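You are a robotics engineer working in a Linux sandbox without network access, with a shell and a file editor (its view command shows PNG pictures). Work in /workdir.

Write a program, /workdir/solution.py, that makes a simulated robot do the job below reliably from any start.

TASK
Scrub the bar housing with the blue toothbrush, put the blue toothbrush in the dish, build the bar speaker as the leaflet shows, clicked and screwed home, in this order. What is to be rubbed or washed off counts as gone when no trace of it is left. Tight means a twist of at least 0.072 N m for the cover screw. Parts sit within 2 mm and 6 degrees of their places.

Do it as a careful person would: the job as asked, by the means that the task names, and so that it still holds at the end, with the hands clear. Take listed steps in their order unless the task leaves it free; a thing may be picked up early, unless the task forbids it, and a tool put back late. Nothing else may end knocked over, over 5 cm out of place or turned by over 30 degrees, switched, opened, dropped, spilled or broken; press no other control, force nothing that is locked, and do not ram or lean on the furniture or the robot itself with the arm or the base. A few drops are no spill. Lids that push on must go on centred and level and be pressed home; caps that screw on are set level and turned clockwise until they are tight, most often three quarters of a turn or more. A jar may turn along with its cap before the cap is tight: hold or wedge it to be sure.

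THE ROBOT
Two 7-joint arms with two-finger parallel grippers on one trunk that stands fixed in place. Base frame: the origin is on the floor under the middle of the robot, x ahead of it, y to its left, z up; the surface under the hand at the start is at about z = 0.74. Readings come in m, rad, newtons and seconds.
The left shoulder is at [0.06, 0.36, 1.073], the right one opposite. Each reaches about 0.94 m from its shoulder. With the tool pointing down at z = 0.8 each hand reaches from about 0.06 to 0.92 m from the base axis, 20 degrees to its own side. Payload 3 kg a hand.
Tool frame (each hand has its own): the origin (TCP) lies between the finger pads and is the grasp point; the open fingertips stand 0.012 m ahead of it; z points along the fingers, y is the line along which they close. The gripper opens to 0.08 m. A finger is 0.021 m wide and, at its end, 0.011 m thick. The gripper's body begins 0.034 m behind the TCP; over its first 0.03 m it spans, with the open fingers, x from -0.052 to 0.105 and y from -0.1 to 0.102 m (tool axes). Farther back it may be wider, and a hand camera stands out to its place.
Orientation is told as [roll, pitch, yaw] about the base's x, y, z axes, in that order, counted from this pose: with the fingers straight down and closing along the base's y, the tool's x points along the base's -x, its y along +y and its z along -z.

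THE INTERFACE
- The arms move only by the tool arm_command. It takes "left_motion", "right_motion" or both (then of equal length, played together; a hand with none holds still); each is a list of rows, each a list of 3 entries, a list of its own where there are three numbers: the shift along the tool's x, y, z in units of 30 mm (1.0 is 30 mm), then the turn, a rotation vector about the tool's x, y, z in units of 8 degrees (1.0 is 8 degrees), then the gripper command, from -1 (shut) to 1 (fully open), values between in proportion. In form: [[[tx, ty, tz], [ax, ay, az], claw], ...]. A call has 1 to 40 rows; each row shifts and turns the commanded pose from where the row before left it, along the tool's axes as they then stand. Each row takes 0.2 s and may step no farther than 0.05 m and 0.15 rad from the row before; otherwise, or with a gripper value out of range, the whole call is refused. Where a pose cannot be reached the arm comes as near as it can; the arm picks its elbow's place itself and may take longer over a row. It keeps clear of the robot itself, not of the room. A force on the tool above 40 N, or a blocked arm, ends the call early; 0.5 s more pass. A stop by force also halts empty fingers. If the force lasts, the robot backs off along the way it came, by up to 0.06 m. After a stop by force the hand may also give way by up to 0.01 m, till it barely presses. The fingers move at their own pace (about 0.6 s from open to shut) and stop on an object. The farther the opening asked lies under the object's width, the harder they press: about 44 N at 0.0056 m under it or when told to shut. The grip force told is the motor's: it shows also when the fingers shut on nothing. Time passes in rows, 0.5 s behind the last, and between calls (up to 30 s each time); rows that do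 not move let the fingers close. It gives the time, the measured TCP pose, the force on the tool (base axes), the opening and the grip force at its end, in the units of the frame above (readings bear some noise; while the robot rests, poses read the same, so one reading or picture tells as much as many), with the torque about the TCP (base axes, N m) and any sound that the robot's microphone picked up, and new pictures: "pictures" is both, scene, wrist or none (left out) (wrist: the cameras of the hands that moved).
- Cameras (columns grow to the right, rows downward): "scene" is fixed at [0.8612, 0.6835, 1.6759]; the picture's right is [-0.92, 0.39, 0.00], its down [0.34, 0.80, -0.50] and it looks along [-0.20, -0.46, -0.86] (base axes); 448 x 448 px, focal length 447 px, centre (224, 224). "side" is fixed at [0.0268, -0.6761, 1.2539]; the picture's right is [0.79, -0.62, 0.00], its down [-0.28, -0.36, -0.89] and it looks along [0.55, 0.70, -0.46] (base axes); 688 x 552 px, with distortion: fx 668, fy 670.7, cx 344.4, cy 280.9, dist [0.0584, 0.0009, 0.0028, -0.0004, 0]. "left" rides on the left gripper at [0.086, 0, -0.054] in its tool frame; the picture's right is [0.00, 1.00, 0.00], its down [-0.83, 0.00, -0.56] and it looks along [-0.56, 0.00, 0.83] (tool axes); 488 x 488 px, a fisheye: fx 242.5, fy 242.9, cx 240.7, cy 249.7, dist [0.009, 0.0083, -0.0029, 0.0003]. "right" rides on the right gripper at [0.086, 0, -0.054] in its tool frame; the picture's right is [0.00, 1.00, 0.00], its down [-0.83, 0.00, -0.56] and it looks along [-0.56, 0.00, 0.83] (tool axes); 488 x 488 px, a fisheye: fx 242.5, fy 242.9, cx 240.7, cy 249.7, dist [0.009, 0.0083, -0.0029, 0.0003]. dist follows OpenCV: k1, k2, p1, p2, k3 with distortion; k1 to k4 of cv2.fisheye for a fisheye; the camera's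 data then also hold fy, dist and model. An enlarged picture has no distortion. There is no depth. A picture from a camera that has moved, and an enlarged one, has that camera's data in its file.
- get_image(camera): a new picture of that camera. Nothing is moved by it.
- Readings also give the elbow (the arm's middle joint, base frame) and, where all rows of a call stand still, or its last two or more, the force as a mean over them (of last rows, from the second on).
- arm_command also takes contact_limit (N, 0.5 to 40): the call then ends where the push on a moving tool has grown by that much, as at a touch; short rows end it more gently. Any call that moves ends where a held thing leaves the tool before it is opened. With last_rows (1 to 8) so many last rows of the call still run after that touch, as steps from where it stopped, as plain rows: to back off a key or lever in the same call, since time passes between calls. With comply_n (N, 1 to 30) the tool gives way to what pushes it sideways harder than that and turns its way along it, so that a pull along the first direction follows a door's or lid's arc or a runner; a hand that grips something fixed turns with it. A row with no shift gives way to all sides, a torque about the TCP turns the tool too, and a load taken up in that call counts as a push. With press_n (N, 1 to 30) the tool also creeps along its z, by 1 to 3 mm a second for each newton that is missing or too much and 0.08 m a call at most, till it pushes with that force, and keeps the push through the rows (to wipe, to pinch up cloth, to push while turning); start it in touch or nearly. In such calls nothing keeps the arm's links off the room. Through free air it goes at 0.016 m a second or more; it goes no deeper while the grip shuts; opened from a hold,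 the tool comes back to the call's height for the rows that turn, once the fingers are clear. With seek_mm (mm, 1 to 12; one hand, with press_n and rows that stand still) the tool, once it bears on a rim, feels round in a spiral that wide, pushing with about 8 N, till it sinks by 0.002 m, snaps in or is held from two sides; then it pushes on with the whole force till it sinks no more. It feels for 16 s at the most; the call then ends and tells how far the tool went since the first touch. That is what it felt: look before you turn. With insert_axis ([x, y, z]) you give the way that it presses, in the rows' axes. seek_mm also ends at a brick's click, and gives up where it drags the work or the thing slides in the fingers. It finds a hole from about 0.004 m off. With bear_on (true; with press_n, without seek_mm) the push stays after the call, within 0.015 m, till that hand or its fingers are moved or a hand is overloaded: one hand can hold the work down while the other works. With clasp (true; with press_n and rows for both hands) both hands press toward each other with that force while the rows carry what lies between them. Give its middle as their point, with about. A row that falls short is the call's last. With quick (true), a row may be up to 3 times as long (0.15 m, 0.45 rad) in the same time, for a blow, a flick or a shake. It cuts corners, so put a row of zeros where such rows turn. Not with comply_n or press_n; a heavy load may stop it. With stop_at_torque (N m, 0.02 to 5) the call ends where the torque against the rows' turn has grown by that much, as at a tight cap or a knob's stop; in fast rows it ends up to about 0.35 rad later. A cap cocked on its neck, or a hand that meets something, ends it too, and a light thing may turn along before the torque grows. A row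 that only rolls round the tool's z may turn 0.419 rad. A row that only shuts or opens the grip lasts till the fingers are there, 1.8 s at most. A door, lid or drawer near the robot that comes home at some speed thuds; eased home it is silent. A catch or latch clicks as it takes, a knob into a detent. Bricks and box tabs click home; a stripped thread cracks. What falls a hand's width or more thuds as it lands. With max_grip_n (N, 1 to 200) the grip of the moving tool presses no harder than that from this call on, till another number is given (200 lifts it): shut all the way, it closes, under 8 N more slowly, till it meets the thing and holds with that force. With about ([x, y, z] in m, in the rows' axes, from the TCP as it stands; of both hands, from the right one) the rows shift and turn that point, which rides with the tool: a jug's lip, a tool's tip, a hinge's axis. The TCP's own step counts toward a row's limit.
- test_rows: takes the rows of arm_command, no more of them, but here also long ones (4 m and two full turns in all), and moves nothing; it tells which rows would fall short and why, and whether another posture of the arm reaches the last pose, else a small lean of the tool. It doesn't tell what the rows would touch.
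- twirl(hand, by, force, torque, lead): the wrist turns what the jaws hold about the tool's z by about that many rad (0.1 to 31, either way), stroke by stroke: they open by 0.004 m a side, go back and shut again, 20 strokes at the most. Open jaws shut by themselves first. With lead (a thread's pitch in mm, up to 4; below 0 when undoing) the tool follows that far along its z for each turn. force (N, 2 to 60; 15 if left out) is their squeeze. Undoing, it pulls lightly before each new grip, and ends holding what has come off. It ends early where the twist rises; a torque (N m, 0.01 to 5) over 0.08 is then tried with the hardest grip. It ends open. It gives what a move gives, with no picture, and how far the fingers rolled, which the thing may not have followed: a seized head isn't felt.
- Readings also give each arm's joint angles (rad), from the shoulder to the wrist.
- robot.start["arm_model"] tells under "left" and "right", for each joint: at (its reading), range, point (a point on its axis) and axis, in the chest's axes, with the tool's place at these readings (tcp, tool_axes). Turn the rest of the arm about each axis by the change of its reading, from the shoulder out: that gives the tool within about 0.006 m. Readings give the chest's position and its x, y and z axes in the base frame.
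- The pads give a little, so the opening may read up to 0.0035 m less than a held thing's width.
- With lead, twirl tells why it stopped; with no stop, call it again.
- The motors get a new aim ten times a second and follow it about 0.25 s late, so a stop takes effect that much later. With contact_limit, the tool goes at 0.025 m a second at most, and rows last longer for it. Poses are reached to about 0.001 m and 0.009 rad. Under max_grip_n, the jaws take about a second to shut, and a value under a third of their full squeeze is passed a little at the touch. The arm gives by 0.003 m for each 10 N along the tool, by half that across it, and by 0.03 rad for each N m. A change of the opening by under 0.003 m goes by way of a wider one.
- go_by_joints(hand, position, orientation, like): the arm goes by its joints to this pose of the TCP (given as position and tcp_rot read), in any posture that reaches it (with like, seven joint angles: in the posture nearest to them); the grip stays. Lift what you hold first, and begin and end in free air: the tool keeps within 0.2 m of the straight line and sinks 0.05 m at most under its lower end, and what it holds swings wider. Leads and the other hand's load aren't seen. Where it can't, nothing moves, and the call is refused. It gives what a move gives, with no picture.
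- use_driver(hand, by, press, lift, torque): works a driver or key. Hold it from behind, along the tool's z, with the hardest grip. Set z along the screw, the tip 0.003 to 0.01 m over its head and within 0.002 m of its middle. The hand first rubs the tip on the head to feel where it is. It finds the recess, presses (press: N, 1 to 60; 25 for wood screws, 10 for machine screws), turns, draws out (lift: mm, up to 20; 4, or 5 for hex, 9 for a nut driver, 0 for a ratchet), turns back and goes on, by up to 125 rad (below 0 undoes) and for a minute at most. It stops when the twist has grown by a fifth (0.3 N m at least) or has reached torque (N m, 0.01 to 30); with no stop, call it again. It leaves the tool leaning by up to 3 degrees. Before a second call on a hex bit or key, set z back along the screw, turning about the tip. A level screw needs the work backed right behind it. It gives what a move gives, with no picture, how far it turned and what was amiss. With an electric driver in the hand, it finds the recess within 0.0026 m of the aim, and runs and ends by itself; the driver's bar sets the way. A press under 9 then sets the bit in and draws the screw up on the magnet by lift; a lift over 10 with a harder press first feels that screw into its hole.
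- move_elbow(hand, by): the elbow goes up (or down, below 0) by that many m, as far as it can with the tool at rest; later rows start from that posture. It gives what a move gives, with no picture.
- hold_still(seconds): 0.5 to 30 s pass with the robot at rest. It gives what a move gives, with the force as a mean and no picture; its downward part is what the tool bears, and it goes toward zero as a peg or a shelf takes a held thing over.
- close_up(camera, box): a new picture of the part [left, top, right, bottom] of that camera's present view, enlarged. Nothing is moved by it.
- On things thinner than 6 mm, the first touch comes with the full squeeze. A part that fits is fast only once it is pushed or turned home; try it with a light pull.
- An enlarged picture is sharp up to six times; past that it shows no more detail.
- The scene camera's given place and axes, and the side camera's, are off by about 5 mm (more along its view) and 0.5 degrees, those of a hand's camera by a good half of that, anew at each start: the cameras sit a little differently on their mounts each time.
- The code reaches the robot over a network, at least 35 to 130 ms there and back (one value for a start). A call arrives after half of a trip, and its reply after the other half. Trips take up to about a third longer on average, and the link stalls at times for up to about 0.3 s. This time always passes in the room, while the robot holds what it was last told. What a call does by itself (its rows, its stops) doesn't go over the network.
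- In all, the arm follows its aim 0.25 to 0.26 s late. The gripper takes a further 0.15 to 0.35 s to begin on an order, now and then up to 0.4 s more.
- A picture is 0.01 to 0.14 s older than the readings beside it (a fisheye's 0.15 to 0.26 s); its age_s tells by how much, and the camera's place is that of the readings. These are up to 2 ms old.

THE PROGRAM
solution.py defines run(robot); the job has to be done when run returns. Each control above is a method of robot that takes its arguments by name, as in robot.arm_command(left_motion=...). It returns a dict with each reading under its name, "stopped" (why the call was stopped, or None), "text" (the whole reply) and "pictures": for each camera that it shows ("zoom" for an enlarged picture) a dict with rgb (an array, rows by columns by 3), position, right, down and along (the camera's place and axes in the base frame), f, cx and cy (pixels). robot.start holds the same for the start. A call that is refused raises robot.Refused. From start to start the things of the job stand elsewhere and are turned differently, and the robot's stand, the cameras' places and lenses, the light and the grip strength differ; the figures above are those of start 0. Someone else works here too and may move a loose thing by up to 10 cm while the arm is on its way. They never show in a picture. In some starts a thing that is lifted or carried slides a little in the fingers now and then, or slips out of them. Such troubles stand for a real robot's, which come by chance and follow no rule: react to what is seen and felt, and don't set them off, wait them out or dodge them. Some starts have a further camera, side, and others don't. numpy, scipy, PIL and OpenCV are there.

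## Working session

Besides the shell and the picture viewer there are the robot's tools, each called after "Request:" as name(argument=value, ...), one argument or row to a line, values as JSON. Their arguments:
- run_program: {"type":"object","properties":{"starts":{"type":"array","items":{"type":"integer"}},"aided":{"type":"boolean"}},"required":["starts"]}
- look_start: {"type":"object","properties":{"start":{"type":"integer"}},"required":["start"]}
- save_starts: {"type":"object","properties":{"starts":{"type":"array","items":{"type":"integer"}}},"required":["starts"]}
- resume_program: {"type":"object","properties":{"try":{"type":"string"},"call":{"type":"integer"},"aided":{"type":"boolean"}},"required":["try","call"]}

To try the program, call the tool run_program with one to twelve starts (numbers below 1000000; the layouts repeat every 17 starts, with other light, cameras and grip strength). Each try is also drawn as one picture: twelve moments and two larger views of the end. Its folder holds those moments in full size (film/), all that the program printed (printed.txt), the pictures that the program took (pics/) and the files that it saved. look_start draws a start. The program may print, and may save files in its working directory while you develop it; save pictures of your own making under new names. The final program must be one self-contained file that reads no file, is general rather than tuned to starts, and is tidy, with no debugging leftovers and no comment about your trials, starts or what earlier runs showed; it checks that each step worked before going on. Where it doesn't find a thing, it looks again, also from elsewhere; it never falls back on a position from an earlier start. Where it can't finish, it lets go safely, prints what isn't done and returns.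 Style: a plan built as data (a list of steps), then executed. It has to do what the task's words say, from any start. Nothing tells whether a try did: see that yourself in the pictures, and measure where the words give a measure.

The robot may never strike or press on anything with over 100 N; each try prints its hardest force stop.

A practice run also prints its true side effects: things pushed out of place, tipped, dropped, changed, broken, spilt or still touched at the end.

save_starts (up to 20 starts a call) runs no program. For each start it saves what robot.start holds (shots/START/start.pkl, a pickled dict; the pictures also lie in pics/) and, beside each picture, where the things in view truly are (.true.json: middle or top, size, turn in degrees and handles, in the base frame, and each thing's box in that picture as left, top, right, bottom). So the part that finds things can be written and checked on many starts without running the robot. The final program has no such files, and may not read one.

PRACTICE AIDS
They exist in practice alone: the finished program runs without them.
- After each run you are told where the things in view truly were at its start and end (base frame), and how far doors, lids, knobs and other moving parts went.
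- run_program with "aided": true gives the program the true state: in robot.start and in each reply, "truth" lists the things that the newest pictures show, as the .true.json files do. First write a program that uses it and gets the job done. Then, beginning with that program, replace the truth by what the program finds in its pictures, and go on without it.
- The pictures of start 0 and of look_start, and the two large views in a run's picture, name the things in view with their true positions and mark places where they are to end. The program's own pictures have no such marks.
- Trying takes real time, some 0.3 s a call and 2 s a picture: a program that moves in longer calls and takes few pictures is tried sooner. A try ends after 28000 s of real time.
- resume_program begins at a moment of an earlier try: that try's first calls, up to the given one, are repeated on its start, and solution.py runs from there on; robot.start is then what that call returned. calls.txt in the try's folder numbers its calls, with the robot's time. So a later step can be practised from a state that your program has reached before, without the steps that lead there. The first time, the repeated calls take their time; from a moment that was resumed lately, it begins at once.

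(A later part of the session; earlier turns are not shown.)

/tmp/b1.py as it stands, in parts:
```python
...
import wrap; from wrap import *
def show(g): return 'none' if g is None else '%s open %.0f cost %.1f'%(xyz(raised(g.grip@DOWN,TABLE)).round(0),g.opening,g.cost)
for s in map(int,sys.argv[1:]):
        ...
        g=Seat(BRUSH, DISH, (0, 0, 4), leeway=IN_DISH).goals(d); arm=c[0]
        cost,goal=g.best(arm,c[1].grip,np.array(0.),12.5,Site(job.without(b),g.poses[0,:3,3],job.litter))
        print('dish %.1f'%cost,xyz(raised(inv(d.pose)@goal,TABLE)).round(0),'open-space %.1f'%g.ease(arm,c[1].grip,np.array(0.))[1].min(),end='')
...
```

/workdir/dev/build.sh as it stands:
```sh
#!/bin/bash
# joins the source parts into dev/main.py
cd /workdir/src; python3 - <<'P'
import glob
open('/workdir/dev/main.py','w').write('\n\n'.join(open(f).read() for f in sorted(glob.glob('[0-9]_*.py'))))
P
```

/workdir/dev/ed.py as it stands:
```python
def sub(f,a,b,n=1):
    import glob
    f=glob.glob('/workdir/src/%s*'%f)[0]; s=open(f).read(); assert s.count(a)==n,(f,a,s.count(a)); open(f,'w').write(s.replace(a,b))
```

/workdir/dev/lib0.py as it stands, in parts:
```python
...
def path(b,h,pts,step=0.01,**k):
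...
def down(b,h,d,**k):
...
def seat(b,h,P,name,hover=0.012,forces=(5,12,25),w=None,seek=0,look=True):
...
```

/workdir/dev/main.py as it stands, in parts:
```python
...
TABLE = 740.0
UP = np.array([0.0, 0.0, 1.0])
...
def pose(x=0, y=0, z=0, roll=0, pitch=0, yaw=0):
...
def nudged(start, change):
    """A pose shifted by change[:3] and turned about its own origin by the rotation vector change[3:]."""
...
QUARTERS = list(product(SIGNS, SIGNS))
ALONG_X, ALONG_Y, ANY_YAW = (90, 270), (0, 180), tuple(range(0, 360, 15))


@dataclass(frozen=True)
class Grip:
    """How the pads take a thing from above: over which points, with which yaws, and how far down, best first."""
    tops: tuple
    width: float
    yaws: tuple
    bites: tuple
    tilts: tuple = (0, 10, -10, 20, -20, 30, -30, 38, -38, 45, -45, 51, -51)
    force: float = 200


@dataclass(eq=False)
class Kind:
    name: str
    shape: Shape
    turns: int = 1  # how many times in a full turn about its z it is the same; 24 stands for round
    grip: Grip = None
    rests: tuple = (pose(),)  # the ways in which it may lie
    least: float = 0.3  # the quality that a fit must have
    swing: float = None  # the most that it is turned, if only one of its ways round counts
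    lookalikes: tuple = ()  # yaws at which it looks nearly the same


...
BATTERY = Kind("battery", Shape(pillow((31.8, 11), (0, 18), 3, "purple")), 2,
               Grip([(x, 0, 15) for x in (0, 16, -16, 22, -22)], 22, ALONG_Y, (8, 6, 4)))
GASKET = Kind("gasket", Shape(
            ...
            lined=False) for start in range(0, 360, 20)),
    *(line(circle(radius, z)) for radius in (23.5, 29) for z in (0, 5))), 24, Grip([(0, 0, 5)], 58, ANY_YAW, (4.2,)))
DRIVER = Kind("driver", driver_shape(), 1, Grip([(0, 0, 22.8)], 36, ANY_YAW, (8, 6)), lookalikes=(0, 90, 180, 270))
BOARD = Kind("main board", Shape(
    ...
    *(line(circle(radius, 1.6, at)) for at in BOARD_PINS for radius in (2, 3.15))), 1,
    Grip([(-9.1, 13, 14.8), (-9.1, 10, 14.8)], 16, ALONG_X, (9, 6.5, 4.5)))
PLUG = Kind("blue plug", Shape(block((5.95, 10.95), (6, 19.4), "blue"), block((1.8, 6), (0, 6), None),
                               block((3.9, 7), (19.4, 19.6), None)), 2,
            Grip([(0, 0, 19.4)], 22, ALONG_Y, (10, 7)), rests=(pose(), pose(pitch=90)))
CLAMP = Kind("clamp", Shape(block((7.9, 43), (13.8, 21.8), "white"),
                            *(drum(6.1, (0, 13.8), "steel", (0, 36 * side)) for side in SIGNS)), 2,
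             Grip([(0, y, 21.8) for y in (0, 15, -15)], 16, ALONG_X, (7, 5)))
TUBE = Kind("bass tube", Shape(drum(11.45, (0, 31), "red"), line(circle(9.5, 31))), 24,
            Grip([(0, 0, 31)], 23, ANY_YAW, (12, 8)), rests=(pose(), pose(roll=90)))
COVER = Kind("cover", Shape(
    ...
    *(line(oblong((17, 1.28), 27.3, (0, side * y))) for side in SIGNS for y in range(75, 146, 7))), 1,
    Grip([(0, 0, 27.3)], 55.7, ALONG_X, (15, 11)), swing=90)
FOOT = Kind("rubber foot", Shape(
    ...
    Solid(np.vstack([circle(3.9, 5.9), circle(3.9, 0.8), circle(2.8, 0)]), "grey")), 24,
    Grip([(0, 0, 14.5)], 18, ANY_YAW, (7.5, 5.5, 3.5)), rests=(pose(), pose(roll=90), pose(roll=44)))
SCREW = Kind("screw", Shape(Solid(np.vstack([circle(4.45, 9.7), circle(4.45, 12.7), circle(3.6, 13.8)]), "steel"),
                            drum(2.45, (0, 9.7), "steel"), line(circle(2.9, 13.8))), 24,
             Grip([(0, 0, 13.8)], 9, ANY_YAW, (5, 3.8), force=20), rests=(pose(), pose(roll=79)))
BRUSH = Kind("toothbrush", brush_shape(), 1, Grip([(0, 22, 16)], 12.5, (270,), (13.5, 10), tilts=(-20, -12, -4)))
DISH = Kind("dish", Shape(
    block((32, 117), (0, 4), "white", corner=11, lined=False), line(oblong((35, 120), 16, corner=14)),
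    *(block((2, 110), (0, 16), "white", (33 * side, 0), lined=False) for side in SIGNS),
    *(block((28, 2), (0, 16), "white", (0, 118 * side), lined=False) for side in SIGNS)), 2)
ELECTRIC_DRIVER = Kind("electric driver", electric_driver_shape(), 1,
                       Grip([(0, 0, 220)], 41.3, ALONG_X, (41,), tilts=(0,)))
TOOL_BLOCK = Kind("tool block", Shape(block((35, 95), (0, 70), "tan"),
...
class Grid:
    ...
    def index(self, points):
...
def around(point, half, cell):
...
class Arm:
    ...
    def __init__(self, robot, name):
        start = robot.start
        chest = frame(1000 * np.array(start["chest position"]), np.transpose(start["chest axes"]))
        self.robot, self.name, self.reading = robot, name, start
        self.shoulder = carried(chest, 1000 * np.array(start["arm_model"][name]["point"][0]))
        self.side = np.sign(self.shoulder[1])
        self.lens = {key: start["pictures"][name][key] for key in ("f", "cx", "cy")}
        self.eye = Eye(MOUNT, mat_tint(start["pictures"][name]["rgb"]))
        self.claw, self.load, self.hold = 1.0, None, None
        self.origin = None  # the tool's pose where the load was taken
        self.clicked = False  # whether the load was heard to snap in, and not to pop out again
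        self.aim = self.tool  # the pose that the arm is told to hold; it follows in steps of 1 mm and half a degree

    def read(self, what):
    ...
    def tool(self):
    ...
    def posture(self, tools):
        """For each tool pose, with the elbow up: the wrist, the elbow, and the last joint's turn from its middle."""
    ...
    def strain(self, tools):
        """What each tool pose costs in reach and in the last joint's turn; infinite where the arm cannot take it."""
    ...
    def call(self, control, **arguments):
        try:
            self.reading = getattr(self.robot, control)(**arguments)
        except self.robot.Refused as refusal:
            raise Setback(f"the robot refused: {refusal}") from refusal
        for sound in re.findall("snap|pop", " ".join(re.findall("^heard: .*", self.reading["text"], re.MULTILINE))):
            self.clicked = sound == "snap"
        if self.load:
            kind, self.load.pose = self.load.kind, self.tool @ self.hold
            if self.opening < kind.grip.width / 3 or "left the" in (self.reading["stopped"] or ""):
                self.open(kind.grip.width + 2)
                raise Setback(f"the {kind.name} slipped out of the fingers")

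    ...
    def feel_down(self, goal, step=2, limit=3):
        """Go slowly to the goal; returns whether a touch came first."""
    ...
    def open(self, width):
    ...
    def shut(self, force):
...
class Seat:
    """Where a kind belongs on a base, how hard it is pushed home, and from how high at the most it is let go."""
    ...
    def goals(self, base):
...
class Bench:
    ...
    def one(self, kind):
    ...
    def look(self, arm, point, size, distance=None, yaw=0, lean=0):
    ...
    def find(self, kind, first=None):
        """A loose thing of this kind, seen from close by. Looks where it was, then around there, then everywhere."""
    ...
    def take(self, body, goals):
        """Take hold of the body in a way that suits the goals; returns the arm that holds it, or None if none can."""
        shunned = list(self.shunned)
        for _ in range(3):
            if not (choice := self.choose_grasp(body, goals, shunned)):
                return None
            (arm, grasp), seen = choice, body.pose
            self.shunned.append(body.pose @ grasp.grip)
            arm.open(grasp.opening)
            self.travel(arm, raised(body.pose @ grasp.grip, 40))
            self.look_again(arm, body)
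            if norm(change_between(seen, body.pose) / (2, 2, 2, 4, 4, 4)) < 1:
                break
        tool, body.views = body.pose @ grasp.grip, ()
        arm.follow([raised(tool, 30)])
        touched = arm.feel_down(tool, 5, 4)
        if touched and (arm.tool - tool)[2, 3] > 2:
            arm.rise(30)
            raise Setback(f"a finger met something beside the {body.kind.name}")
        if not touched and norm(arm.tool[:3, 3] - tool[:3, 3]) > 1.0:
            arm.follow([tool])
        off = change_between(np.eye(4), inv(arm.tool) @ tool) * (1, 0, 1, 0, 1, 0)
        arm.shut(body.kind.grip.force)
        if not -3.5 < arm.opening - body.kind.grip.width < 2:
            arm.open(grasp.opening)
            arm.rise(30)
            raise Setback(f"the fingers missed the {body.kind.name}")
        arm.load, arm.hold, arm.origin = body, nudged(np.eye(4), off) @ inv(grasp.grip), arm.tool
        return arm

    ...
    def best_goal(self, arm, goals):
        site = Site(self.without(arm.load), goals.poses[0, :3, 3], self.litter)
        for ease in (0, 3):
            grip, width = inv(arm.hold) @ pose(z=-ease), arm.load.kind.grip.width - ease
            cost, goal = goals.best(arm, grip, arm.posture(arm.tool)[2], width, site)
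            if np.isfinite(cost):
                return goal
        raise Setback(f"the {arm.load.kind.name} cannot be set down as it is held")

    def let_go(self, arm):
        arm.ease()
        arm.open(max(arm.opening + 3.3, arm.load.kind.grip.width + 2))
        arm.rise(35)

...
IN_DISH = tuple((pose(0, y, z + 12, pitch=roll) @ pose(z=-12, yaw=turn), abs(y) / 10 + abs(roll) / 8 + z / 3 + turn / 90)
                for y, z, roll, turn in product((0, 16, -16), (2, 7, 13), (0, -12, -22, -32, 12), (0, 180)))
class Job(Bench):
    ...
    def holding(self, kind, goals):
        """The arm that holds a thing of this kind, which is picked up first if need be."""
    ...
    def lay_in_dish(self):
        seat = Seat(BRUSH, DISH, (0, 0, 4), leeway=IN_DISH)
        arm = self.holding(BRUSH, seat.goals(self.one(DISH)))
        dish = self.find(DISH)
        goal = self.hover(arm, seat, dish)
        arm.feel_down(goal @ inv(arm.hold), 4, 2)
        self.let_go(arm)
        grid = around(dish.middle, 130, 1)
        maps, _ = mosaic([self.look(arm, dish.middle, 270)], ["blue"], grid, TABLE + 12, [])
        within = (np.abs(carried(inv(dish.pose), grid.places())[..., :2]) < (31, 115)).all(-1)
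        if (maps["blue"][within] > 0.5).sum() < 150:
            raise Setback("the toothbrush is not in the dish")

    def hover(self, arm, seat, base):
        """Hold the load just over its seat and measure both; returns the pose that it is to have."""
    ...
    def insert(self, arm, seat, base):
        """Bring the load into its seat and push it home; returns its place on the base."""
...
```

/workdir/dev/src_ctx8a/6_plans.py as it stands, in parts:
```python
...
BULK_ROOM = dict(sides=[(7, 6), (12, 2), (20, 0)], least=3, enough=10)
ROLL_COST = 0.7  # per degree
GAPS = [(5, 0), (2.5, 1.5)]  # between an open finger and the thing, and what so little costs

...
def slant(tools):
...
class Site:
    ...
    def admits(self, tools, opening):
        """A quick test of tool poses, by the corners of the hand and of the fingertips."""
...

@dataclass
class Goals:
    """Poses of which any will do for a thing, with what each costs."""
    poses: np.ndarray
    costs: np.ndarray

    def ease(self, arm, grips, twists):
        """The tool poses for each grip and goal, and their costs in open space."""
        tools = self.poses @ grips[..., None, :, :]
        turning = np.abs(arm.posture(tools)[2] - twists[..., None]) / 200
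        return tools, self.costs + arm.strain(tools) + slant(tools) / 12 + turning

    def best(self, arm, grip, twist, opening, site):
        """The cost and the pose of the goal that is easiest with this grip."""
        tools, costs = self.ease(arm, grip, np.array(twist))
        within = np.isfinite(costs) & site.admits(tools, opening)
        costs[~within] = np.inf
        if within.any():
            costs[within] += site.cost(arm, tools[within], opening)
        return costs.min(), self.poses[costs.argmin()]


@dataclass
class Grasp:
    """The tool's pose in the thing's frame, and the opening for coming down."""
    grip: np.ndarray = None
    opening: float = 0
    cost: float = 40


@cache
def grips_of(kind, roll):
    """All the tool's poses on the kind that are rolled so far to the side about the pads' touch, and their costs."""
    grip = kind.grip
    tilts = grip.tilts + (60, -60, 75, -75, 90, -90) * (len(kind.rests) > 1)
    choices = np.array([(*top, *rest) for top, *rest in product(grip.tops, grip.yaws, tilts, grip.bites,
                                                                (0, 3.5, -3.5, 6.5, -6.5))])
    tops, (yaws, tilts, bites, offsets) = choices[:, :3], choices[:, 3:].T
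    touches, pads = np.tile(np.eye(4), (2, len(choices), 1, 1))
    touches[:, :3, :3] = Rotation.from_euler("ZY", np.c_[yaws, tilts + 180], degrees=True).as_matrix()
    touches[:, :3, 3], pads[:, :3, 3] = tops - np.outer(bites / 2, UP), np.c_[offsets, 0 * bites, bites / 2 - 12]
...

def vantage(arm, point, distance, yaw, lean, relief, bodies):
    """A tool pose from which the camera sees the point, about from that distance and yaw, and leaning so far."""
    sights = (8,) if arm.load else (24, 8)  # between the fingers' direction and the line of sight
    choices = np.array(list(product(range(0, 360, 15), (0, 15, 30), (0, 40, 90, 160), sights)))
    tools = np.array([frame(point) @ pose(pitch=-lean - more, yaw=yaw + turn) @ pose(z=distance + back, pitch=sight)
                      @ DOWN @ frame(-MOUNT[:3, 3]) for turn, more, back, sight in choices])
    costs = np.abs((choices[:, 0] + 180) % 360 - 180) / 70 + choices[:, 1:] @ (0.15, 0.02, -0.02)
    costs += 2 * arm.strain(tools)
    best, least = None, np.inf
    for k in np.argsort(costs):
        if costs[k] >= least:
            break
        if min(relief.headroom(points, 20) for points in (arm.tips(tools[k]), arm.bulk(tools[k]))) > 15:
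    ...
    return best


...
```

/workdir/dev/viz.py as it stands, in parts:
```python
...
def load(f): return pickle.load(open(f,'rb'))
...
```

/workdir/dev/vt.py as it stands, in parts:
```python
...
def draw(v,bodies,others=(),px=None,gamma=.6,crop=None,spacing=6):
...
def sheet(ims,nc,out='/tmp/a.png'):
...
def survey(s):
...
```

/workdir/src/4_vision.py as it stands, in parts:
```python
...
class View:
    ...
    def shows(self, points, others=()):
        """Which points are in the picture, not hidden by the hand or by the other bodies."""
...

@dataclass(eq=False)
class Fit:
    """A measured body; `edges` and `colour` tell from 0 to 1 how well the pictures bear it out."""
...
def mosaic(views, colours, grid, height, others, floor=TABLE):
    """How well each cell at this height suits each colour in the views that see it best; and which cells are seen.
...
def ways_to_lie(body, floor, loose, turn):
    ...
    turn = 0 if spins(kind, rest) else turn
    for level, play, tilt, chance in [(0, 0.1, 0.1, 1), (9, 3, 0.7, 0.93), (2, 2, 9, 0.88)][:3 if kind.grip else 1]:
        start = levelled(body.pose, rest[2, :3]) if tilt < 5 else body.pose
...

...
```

```bash
cd /workdir; export OMP_NUM_THREADS=1; cat > /tmp/e1.py <<'E'
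import sys; sys.path.insert(0,'/workdir/dev')
from ed import sub
sub('4','''        too_big = (np.bincount(blobs.ravel())[blobs] > 5 * counts.sum()) & (blobs > 0)
''','''        too_big = (np.bincount(blobs.ravel())[blobs] > 5 * counts.sum()) & (blobs > 0) & (size < 60)
''')
sub('8','''IN_DISH = tuple((pose(0, y, z + 12, pitch=roll) @ pose(z=-12, yaw=turn), abs(y) / 10 + abs(roll) / 8 + z / 3 + turn / 90)
                for y, z, roll, turn in product((0, 16, -16), (2, 7, 13), (0, -12, -22, -32, 12), (0, 180)))
''','''IN_DISH = tuple((pose(x, y, 12 + z + 1.6 * slope, -slope, roll) @ pose(z=-12, yaw=turn),
                 (y - x) / 10 + abs(roll) / 8 + (z + 1.6 * slope) / 2 + turn / 90)
                for x, y, z, roll, slope, turn in product((0, -10, -19), (0, 13), (2, 7, 13, 20, 28, 36, 45, 55),
                                                          (12, 0, -12, -19, -26, -33, -40), (0, 8, 16), (0, 180)))
''')
E
python3 /tmp/e1.py; bash dev/build.sh; time python3 /tmp/b1.py 0 2 3 6 7 11 13 14 15
```

```text
0 [515.  70.] leaflet [338. -12.   7.] left [ -1.  22.  14.  10.  -4. -90.] open 22 cost 23.5 dish 4.5 [ 0.  0. 11.  0.  0.  0.] open-space 2.0
2 [565. -30.] leaflet [338. -30.   5.] left [ -1.  22.  14.  10.  -4. -90.] open 22 cost 19.5 dish 26.4 [-17.  11.  37.  -8. -12.  -0.] open-space 12.8
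3 [565. -30.] leaflet [340. -80.  -2.] left [  0.  23.  14.   0. -12. -90.] open 22 cost 10.1 dish 27.3 [-15.  11.  38.  -8. -19.  -0.] open-space 12.6
6 [415.  70.] leaflet [319. -74.   2.] left [  1.  19.  18.  -5.  -4. -90.] open 22 cost 9.4 dish 10.4 [ -6.   0.  12.   0. -19.   0.] open-space 1.6
7 [515.  70.] leaflet [322.  86.  -0.] left [ -1.  16.  18.  10.  -4. -90.] open 22 cost 15.4 dish 7.2 [-10.   0.   6.   0.   0.   0.] open-space 2.0
11 [615.  20.] leaflet [333.  85.  -0.] left [ -1.  23.  14.  10. -12. -90.] open 22 cost 18.7 dish 36.4 [-15.  11.  54.  -8. -19.  -0.] open-space 19.1
13 [565.  20.] leaflet [361.  20.  -5.] left [  0.  22.  14.   0.  -4. -90.] open 22 cost 9.8 dish 19.1 [-15.   0.  25.   0. -19.   0.] open-space 10.0
14 [565. -30.] leaflet [340.   9.   1.] left [  0.  22.  14.   0.  -4. -90.] open 22 cost 12.9 dish 27.9 [-15.  10.  38. -16. -19.  -0.] open-space 13.8
15 [565. -30.] leaflet [349. -37.  -4.] left [  0.  23.  14.   0. -12. -90.] open 22 cost 10.1 dish 27.2 [-15.  11.  38.  -8. -19.  -0.] open-space 12.6
real	0m14.068s
user	0m12.982s
sys	0m0.837s
```

```bash
cd /workdir; export OMP_NUM_THREADS=1; mkdir -p /tmp/frozen && cp dev/*.py /tmp/frozen/ && sed -i "s#/workdir/dev#/tmp/frozen#" /tmp/frozen/*.py; (nohup python3 /tmp/frozen/lay.py 0 1 2 3 4 5 6 7 8 > /tmp/l1.txt 2>&1 &); (nohup python3 /tmp/frozen/lay.py 9 10 11 12 13 14 15 16 > /tmp/l2.txt 2>&1 &) ; cat > /tmp/s2.py <<'E'
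import sys; sys.path.insert(0,'/workdir/dev')
import wrap; from wrap import *
import vt
ims=[]
for s in (4,7,14,16,11,3,9,2):
    vs,truth,H=vt.survey(s)
    for v in vs:
        if v.shows(np.array([[*(H[:2]+(270,-335)),745]]),[]).any(): ims.append(vt.draw(v,[],px=400))
vt.sheet(ims,4)
E
python3 /tmp/s2.py
```

```text
(no output)
```

View /tmp/a.png

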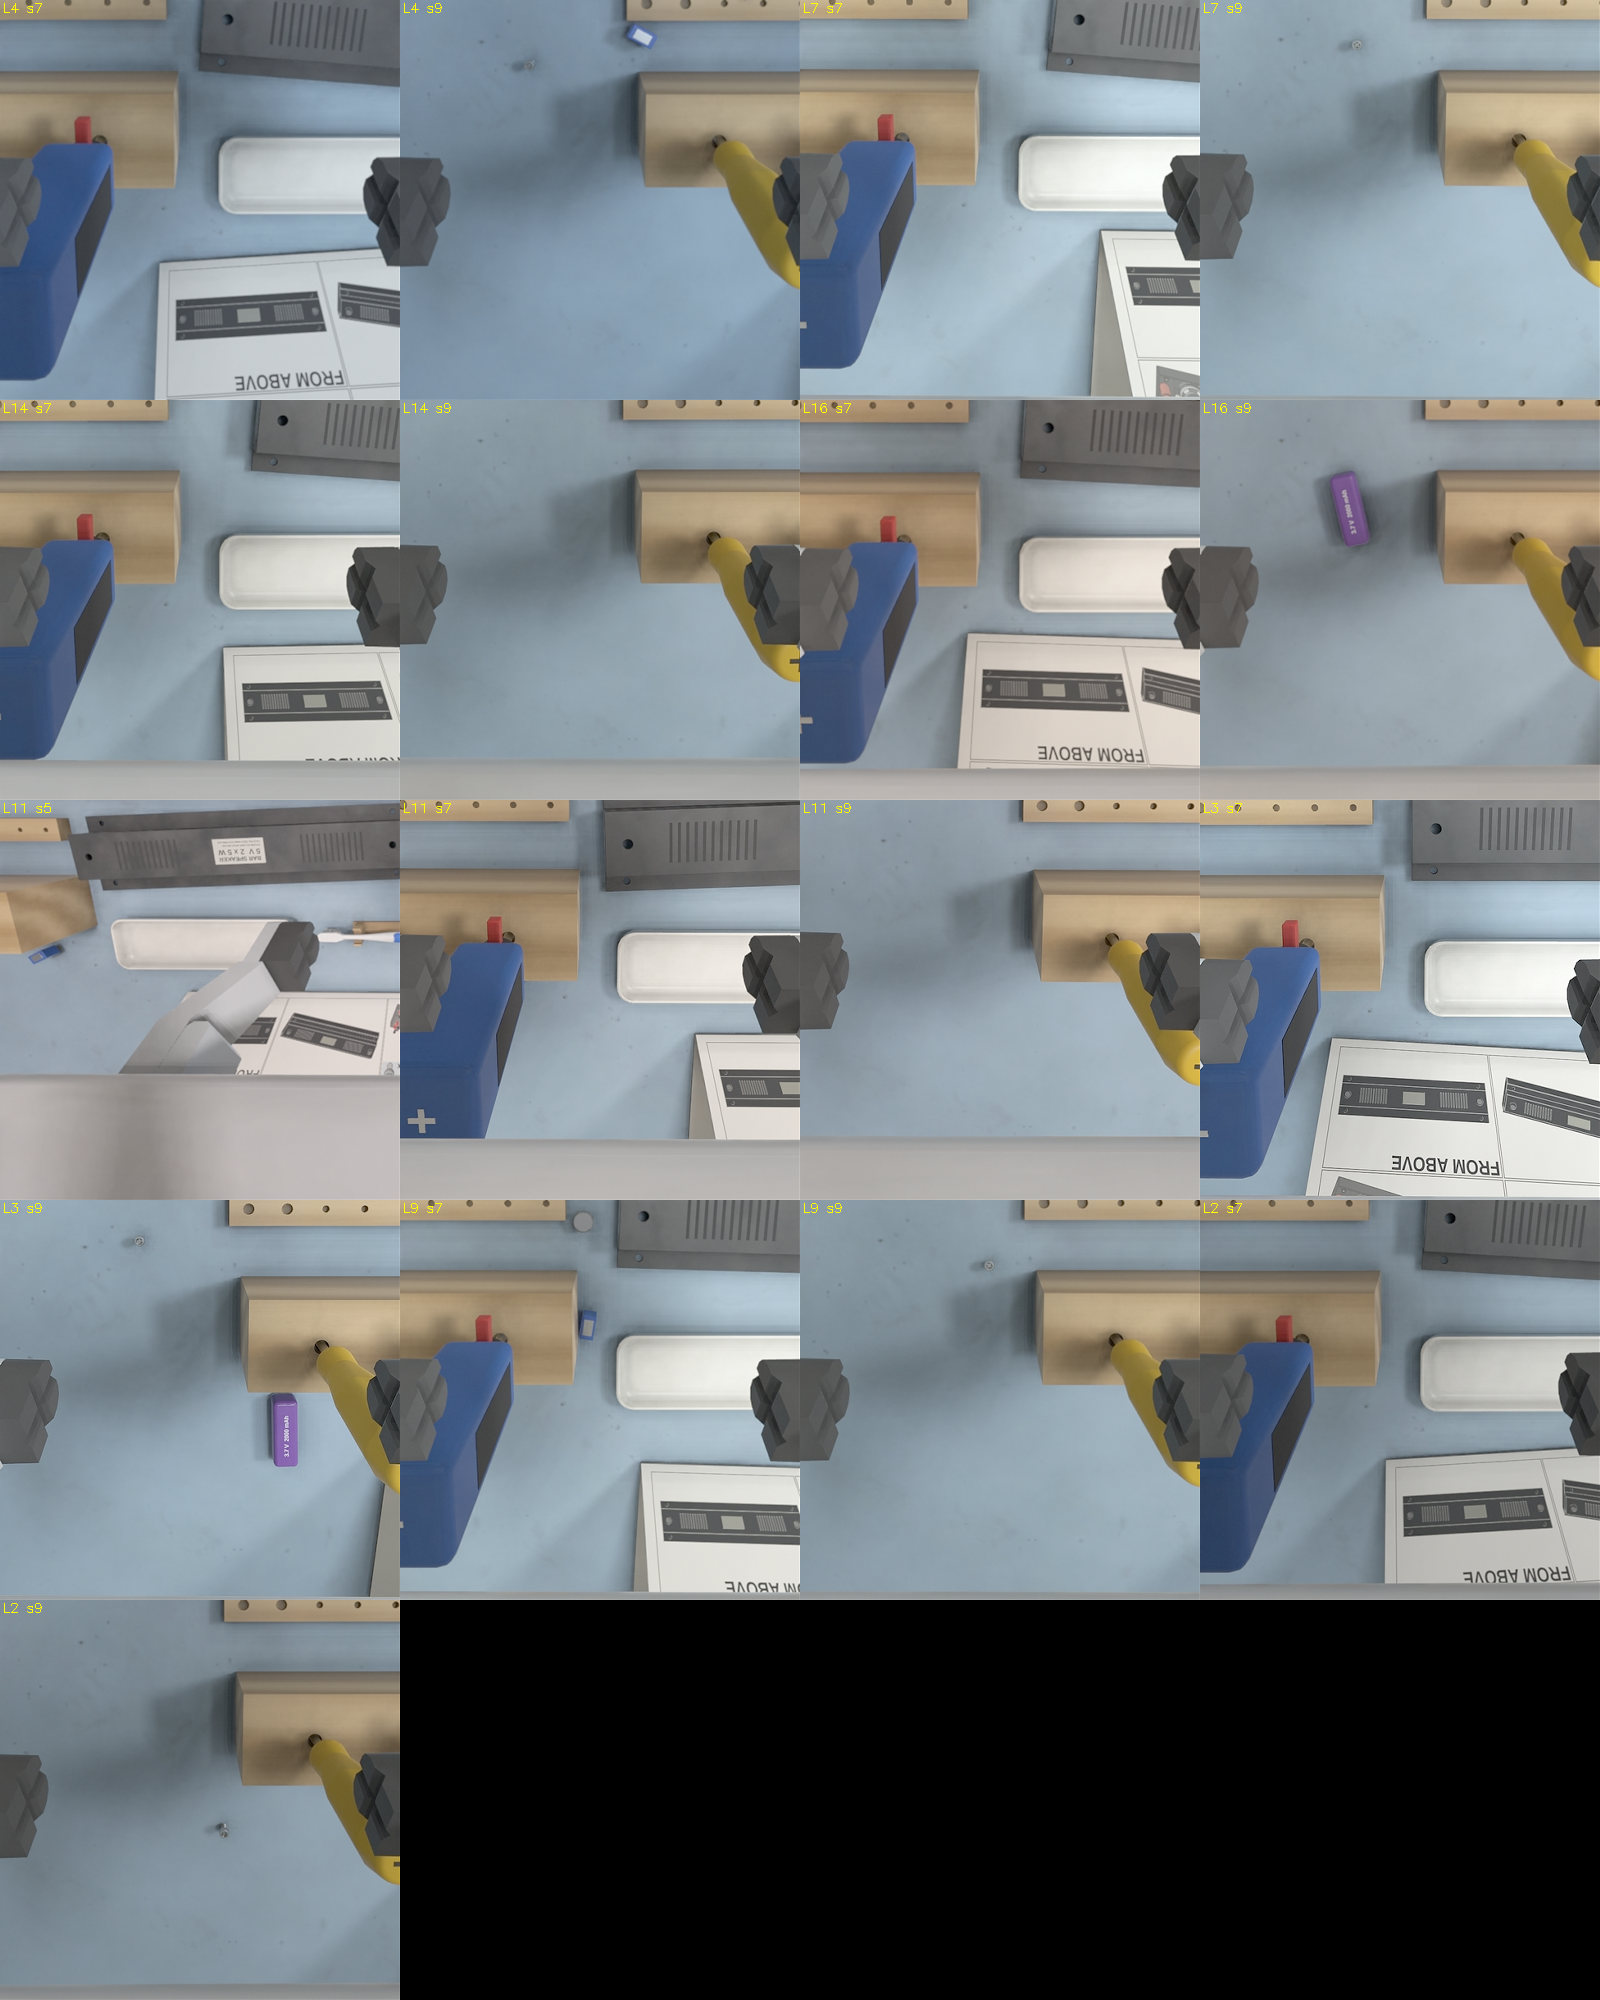

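```bash
sleep 560; cat /tmp/l1.txt /tmp/l2.txt | grep -v Gimbal
```

```text
0 135s
1 135s
2 129s
3 125s
9 143s
10 missing screw 1 leads [[46.0, -386.0, 0.0, 0.0, 0.0, 0.0], [356.0, -203.0, 9.0, -0.0, -0.0, 0.0], [-80.0, -321.0, -0.0, 0.0, 0.0, 0.0], [353.0, -179.0, -0.0, -0.0, -0.0, 0.0]]
10 134s
11 128s
12 125s
```

```bash
cd /workdir; export OMP_NUM_THREADS=1; cat > /tmp/e1.py <<'E'
import sys; sys.path.insert(0,'/workdir/dev')
from ed import sub
sub('2','''@dataclass(frozen=True)
class Grip:''','''@dataclass(eq=False)
class Grip:''')
sub('2','''    force: float = 200

''','''    force: float = 200
    skews: tuple = (0,)  # errors of yaw that the pads put right by turning the thing

''')
sub('2','    grip: Grip = None\n','    grips: tuple = ()  # the best first\n')
sub('2','''ALONG_X, ALONG_Y, ANY_YAW = (90, 270), (0, 180), tuple(range(0, 360, 15))
''','''ALONG_X, ALONG_Y, ANY_YAW = (90, 270), (0, 180), tuple(range(0, 360, 15))
SKEWS = (0, 12, -12, 24, -24, 36, -36)
''')
sub('2','''               Grip([(x, 0, 15) for x in (0, 16, -16, 22, -22)], 22, ALONG_Y, (8, 6, 4)))''',
'''               [Grip([(x, 0, 15) for x in (0, 16, -16, 22, -22)], 22, ALONG_Y, (8, 6, 4), skews=SKEWS),
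                Grip([(0, 0, 15)], 63.6, ALONG_X, (8, 6, 4))])''')
sub('2','24, Grip([(0, 0, 5)], 58, ANY_YAW, (4.2,)))','24, [Grip([(0, 0, 5)], 58, ANY_YAW, (4.2,))])')
sub('2','1, Grip([(0, 0, 22.8)], 36, ANY_YAW, (8, 6)), look','1, [Grip([(0, 0, 22.8)], 36, ANY_YAW, (8, 6))], look')
sub('2','''    Grip([(-9.1, 13, 14.8), (-9.1, 10, 14.8)], 16, ALONG_X, (9, 6.5, 4.5)))''',
'''    [Grip([(-9.1, 13, 14.8), (-9.1, 10, 14.8)], 16, ALONG_X, (9, 6.5, 4.5)),
     Grip([(-9.1, 10, 14.8)], 19.5, ALONG_Y, (9, 6.5, 4.5))])''')
sub('2','''            Grip([(0, 0, 19.4)], 22, ALONG_Y, (10, 7)), rests=(pose(), pose(pitch=90)))''',
'''            [Grip([(0, 0, 19.4)], width, yaws, (10, 7), skews=SKEWS[:5]) for width, yaws in [(22, ALONG_Y), (12, ALONG_X)]],
            rests=(pose(), pose(pitch=90)))''')
sub('2','Grip([(0, y, 21.8) for y in (0, 15, -15)], 16, ALONG_X, (7, 5)))','[Grip([(0, y, 21.8) for y in (0, 15, -15)], 16, ALONG_X, (7, 5), skews=SKEWS)])')
sub('2','Grip([(0, 0, 31)], 23, ANY_YAW, (12, 8)),','[Grip([(0, 0, 31)], 23, ANY_YAW, (12, 8))],')
sub('2','Grip([(0, 0, 27.3)], 55.7, ALONG_X, (15, 11)),','[Grip([(0, 0, 27.3)], 55.7, ALONG_X, (15, 11))],')
sub('2','Grip([(0, 0, 14.5)], 18, ANY_YAW, (7.5, 5.5, 3.5)),','[Grip([(0, 0, 14.5)], 18, ANY_YAW, (7.5, 5.5, 3.5))],')
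sub('2','Grip([(0, 0, 13.8)], 9, ANY_YAW, (5, 3.8), force=20),','[Grip([(0, 0, 13.8)], 9, ANY_YAW, (5, 3.8), force=20)],')
sub('2','Grip([(0, 22, 16)], 12.5, (270,), (13.5, 10), tilts=(-20, -12, -4)))','[Grip([(0, 22, 16)], 12.5, (270,), (13.5, 10), tilts=(-20, -12, -4))])')
sub('2','Grip([(0, 0, 220)], 41.3, ALONG_X, (41,), tilts=(0,)))','[Grip([(0, 0, 220)], 41.3, ALONG_X, (41,), tilts=(0,))])')
sub('4','3 if kind.grip else 1','3 if kind.grips else 1')
sub('5','''        self.origin = None  # the tool's pose where the load was taken
''','''        self.width = None  # of the load, between the pads
        self.origin = None  # the tool's pose where the load was taken
''')
sub('5','''kind.grip.width / 3 or "left the" in (self.reading["stopped"] or ""):
                self.open(kind.grip.width + 2)''','''self.width / 3 or "left the" in (self.reading["stopped"] or ""):
                self.open(self.width + 2)''')
s=open('/workdir/src/6_plans.py').read()
a=s.index('@dataclass\nclass Grasp'); b=s.index('def vantage')
s=s[:a]+'''@dataclass
class Grasp:
    """The tool's pose in the thing's frame before and after the fingers shut, and the opening for coming down."""
    grip: Grip = None
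    before: np.ndarray = None
    after: np.ndarray = None
    opening: float = 0
    cost: float = 45


@cache
def grip_poses(grip, sideways, roll, skew):
    """The tool's poses for the grip, rolled and skewed so far about the pads' touch: before and after the fingers
    shut, and their costs. With `sideways` they include those that come from the thing's side."""
    tilts = grip.tilts + (60, -60, 75, -75, 90, -90) * sideways
    choices = np.array([(*top, *rest) for top, *rest in product(grip.tops, grip.yaws, tilts, grip.bites,
                                                                (0, 3.5, -3.5, 6.5, -6.5))])
    tops, (yaws, tilts, bites, offsets) = choices[:, :3], choices[:, 3:].T
    touches, turns, pads = np.tile(np.eye(4), (3, len(choices), 1, 1))
    turns[:, :3, :3] = Rotation.from_euler("ZY", np.c_[yaws, tilts + 180], degrees=True).as_matrix()
    touches[:, :3, 3], pads[:, :3, 3] = tops - np.outer(bites / 2, UP), np.c_[offsets, 0 * bites, bites / 2 - 12]
    costs = 4 * (1 - bites / grip.bites[0]) + (offsets / 4) ** 2 + norm(tops - grip.tops[0], axis=1) / 20
    return *(touches @ pose(yaw=yaw) @ turns @ pose(roll=roll) @ pads for yaw in (skew, 0)), costs


def best_grasp(arm, body, site, goals, goal_site, shunned=()):
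    """The cheapest grasp with which the arm can take the body and bring it to one of the goals, or None."""
    best = Grasp()
    ways = [(5 * rank + 0.7 * abs(roll) + 0.3 * abs(skew), grip, roll, skew)
            for rank, grip in enumerate(body.kind.grips) for roll in (0, 5, -5, 10, -10, 15, -15)
            for skew in (grip.skews if body.pose[2, 2] > 0.9 else [0])]
    for least, grip, roll, skew in sorted(ways, key=lambda way: way[0]):
        if least >= best.cost:
            break
        befores, afters, costs = grip_poses(grip, len(body.kind.rests) > 1, roll, skew)
        span = (grip.width + 26 * np.sin(np.radians(abs(skew)))) / np.cos(np.radians(skew))
        tools = body.pose @ befores
        twists = arm.posture(tools)[2]
        costs = least + costs + arm.strain(tools) + slant(tools) / 12 + np.abs(twists) / 200
        costs += 5 * np.any([norm(tools[:, :3, :3] - tool[:3, :3], axis=(1, 2)) < 0.4 for tool in shunned], axis=0)
        near = (costs < best.cost) & np.any([site.admits(tools, span + 2 * gap) for gap, _ in GAPS], axis=0)
        bounds = np.full(len(costs), np.inf)  # the costs in open space
        bounds[near] = costs[near] + goals.ease(arm, afters[near], twists[near])[1].min(-1)
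        for picks in np.array_split(np.argsort(bounds), len(bounds) // 30 + 1):
            picks = picks[bounds[picks] < best.cost]
            if not len(picks):
                break
            rooms = np.array([site.cost(arm, tools[picks], span + 2 * gap) + cost for gap, cost in GAPS])
            for pick, room, which in zip(picks, rooms.min(0), rooms.argmin(0)):
                if bounds[pick] + room < best.cost:
                    cost = costs[pick] + room + goals.best(arm, afters[pick], twists[pick], grip.width, goal_site)[0]
                    if cost < best.cost:
                        best = Grasp(grip, befores[pick], afters[pick], span + 2 * GAPS[which][0], cost)
    return best if best.grip else None


'''+s[b:]
s=s.replace("ROLL_COST = 0.7  # per degree\n","")
open('/workdir/src/6_plans.py','w').write(s)
sub('7','body.pose @ grasp.grip','body.pose @ grasp.before',3)
sub('7','''        arm.shut(body.kind.grip.force)
        if not -3.5 < arm.opening - body.kind.grip.width < 2:''','''        arm.shut(grasp.grip.force)
        if not -3.5 < arm.opening - grasp.grip.width < 2:''')
sub('7','''        arm.load, arm.hold, arm.origin = body, nudged(np.eye(4), off) @ inv(grasp.grip), arm.tool
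''','''        arm.load, arm.hold = body, nudged(np.eye(4), off) @ inv(grasp.after)
        arm.width, arm.origin = grasp.grip.width, arm.tool
''')
sub('7','arm.load.kind.grip.width - ease','arm.width - ease')
sub('7','arm.load.kind.grip.width + 2','arm.width + 2')
sub('8','''        seat = Seat(BRUSH, DISH, (0, 0, 4), leeway=IN_DISH)
        arm = self.holding(BRUSH, seat.goals(self.one(DISH)))
        dish = self.find(DISH)
        goal = self.hover(arm, seat, dish)
        arm.feel_down(goal @ inv(arm.hold), 4, 2)
        self.let_go(arm)
        grid = around(dish.middle, 130, 1)
        maps, _ = mosaic([self.look(arm, dish.middle, 270)], ["blue"], grid, TABLE + 12, [])
''','''        seat, dish = Seat(BRUSH, DISH, (0, 0, 4), leeway=IN_DISH), self.find(DISH)
        arm = self.holding(BRUSH, seat.goals(dish))
        brush = arm.load
        arm.feel_down(self.hover(arm, seat, dish) @ inv(arm.hold), 4, 2)
        self.let_go(arm)
        brush.pose, dish = dish.pose, self.find(DISH)
        grid = around(dish.middle, 130, 1)
        maps, _ = mosaic(dish.views, ["blue"], grid, TABLE + 12, [])
''')
E
python3 /tmp/e1.py; grep -n "\.grip\b" src/*.py | grep -v "grasp.grip\|best.grip"; bash dev/build.sh; sed -i 's/g\.grip@DOWN/g.before@DOWN/; s/c\[1\]\.grip/c[1].after/g' dev/wrap.py dev/plan.py /tmp/b1.py; sed -i 's/b.pose@c\[1\].after@DOWN/b.pose@c[1].before@DOWN/' dev/plan.py; sleep 400;  cat /tmp/l1.txt /tmp/l2.txt | grep -v Gimbal
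```

```text
0 135s
1 135s
2 129s
3 125s
4 123s
5 121s
6 125s
7 missing screw 1 leads [[-87.0, -303.0, 9.0, -0.0, -0.0, 0.0], [320.0, -117.0, 9.0, -0.0, 0.0, -0.0]]
7 114s
9 143s
10 missing screw 1 leads [[46.0, -386.0, 0.0, 0.0, 0.0, 0.0], [356.0, -203.0, 9.0, -0.0, -0.0, 0.0], [-80.0, -321.0, -0.0, 0.0, 0.0, 0.0], [353.0, -179.0, -0.0, -0.0, -0.0, 0.0]]
10 134s
11 128s
12 125s
13 missing screw 2 leads [[-25.0, -349.0, -0.0, 0.0, 0.0, 0.0], [48.0, -316.0, -0.0, -0.0, 0.0, -0.0], [339.0, -164.0, -0.0, 0.0, -0.0, -0.0], [-111.0, -385.0, 9.0, 0.0, 0.0, 0.0]]
13 132s
14 missing screw 2 leads [[59.0, -336.0, 0.0, 0.0, 0.0, 0.0], [334.0, 100.0, 11.0, -0.0, 0.0, -0.0], [331.0, 106.0, -0.0, -0.0, -0.0, 0.0], [337.0, -185.0, 11.0, 0.0, -0.0, -0.0], [-44.0, -417.0, 3.0, 79.0, 0.0, 90.0]]
14 121s
15 missing screw 1 leads [[-95.0, -182.0, 0.0, 0.0, -0.0, -0.0], [341.0, -39.0, 0.0, -0.0, -0.0, 0.0], [346.0, 17.0, -0.0, -0.0, -0.0, 0.0], [251.0, 321.0, -0.0, -0.0, 0.0, -0.0]]
15 114s
16 missing screw 1 leads [[242.0, -597.0, 0.0, -0.0, 0.0, -0.0], [327.0, 45.0, 10.0, 0.0, 0.0, 0.0]]
16 109s
```

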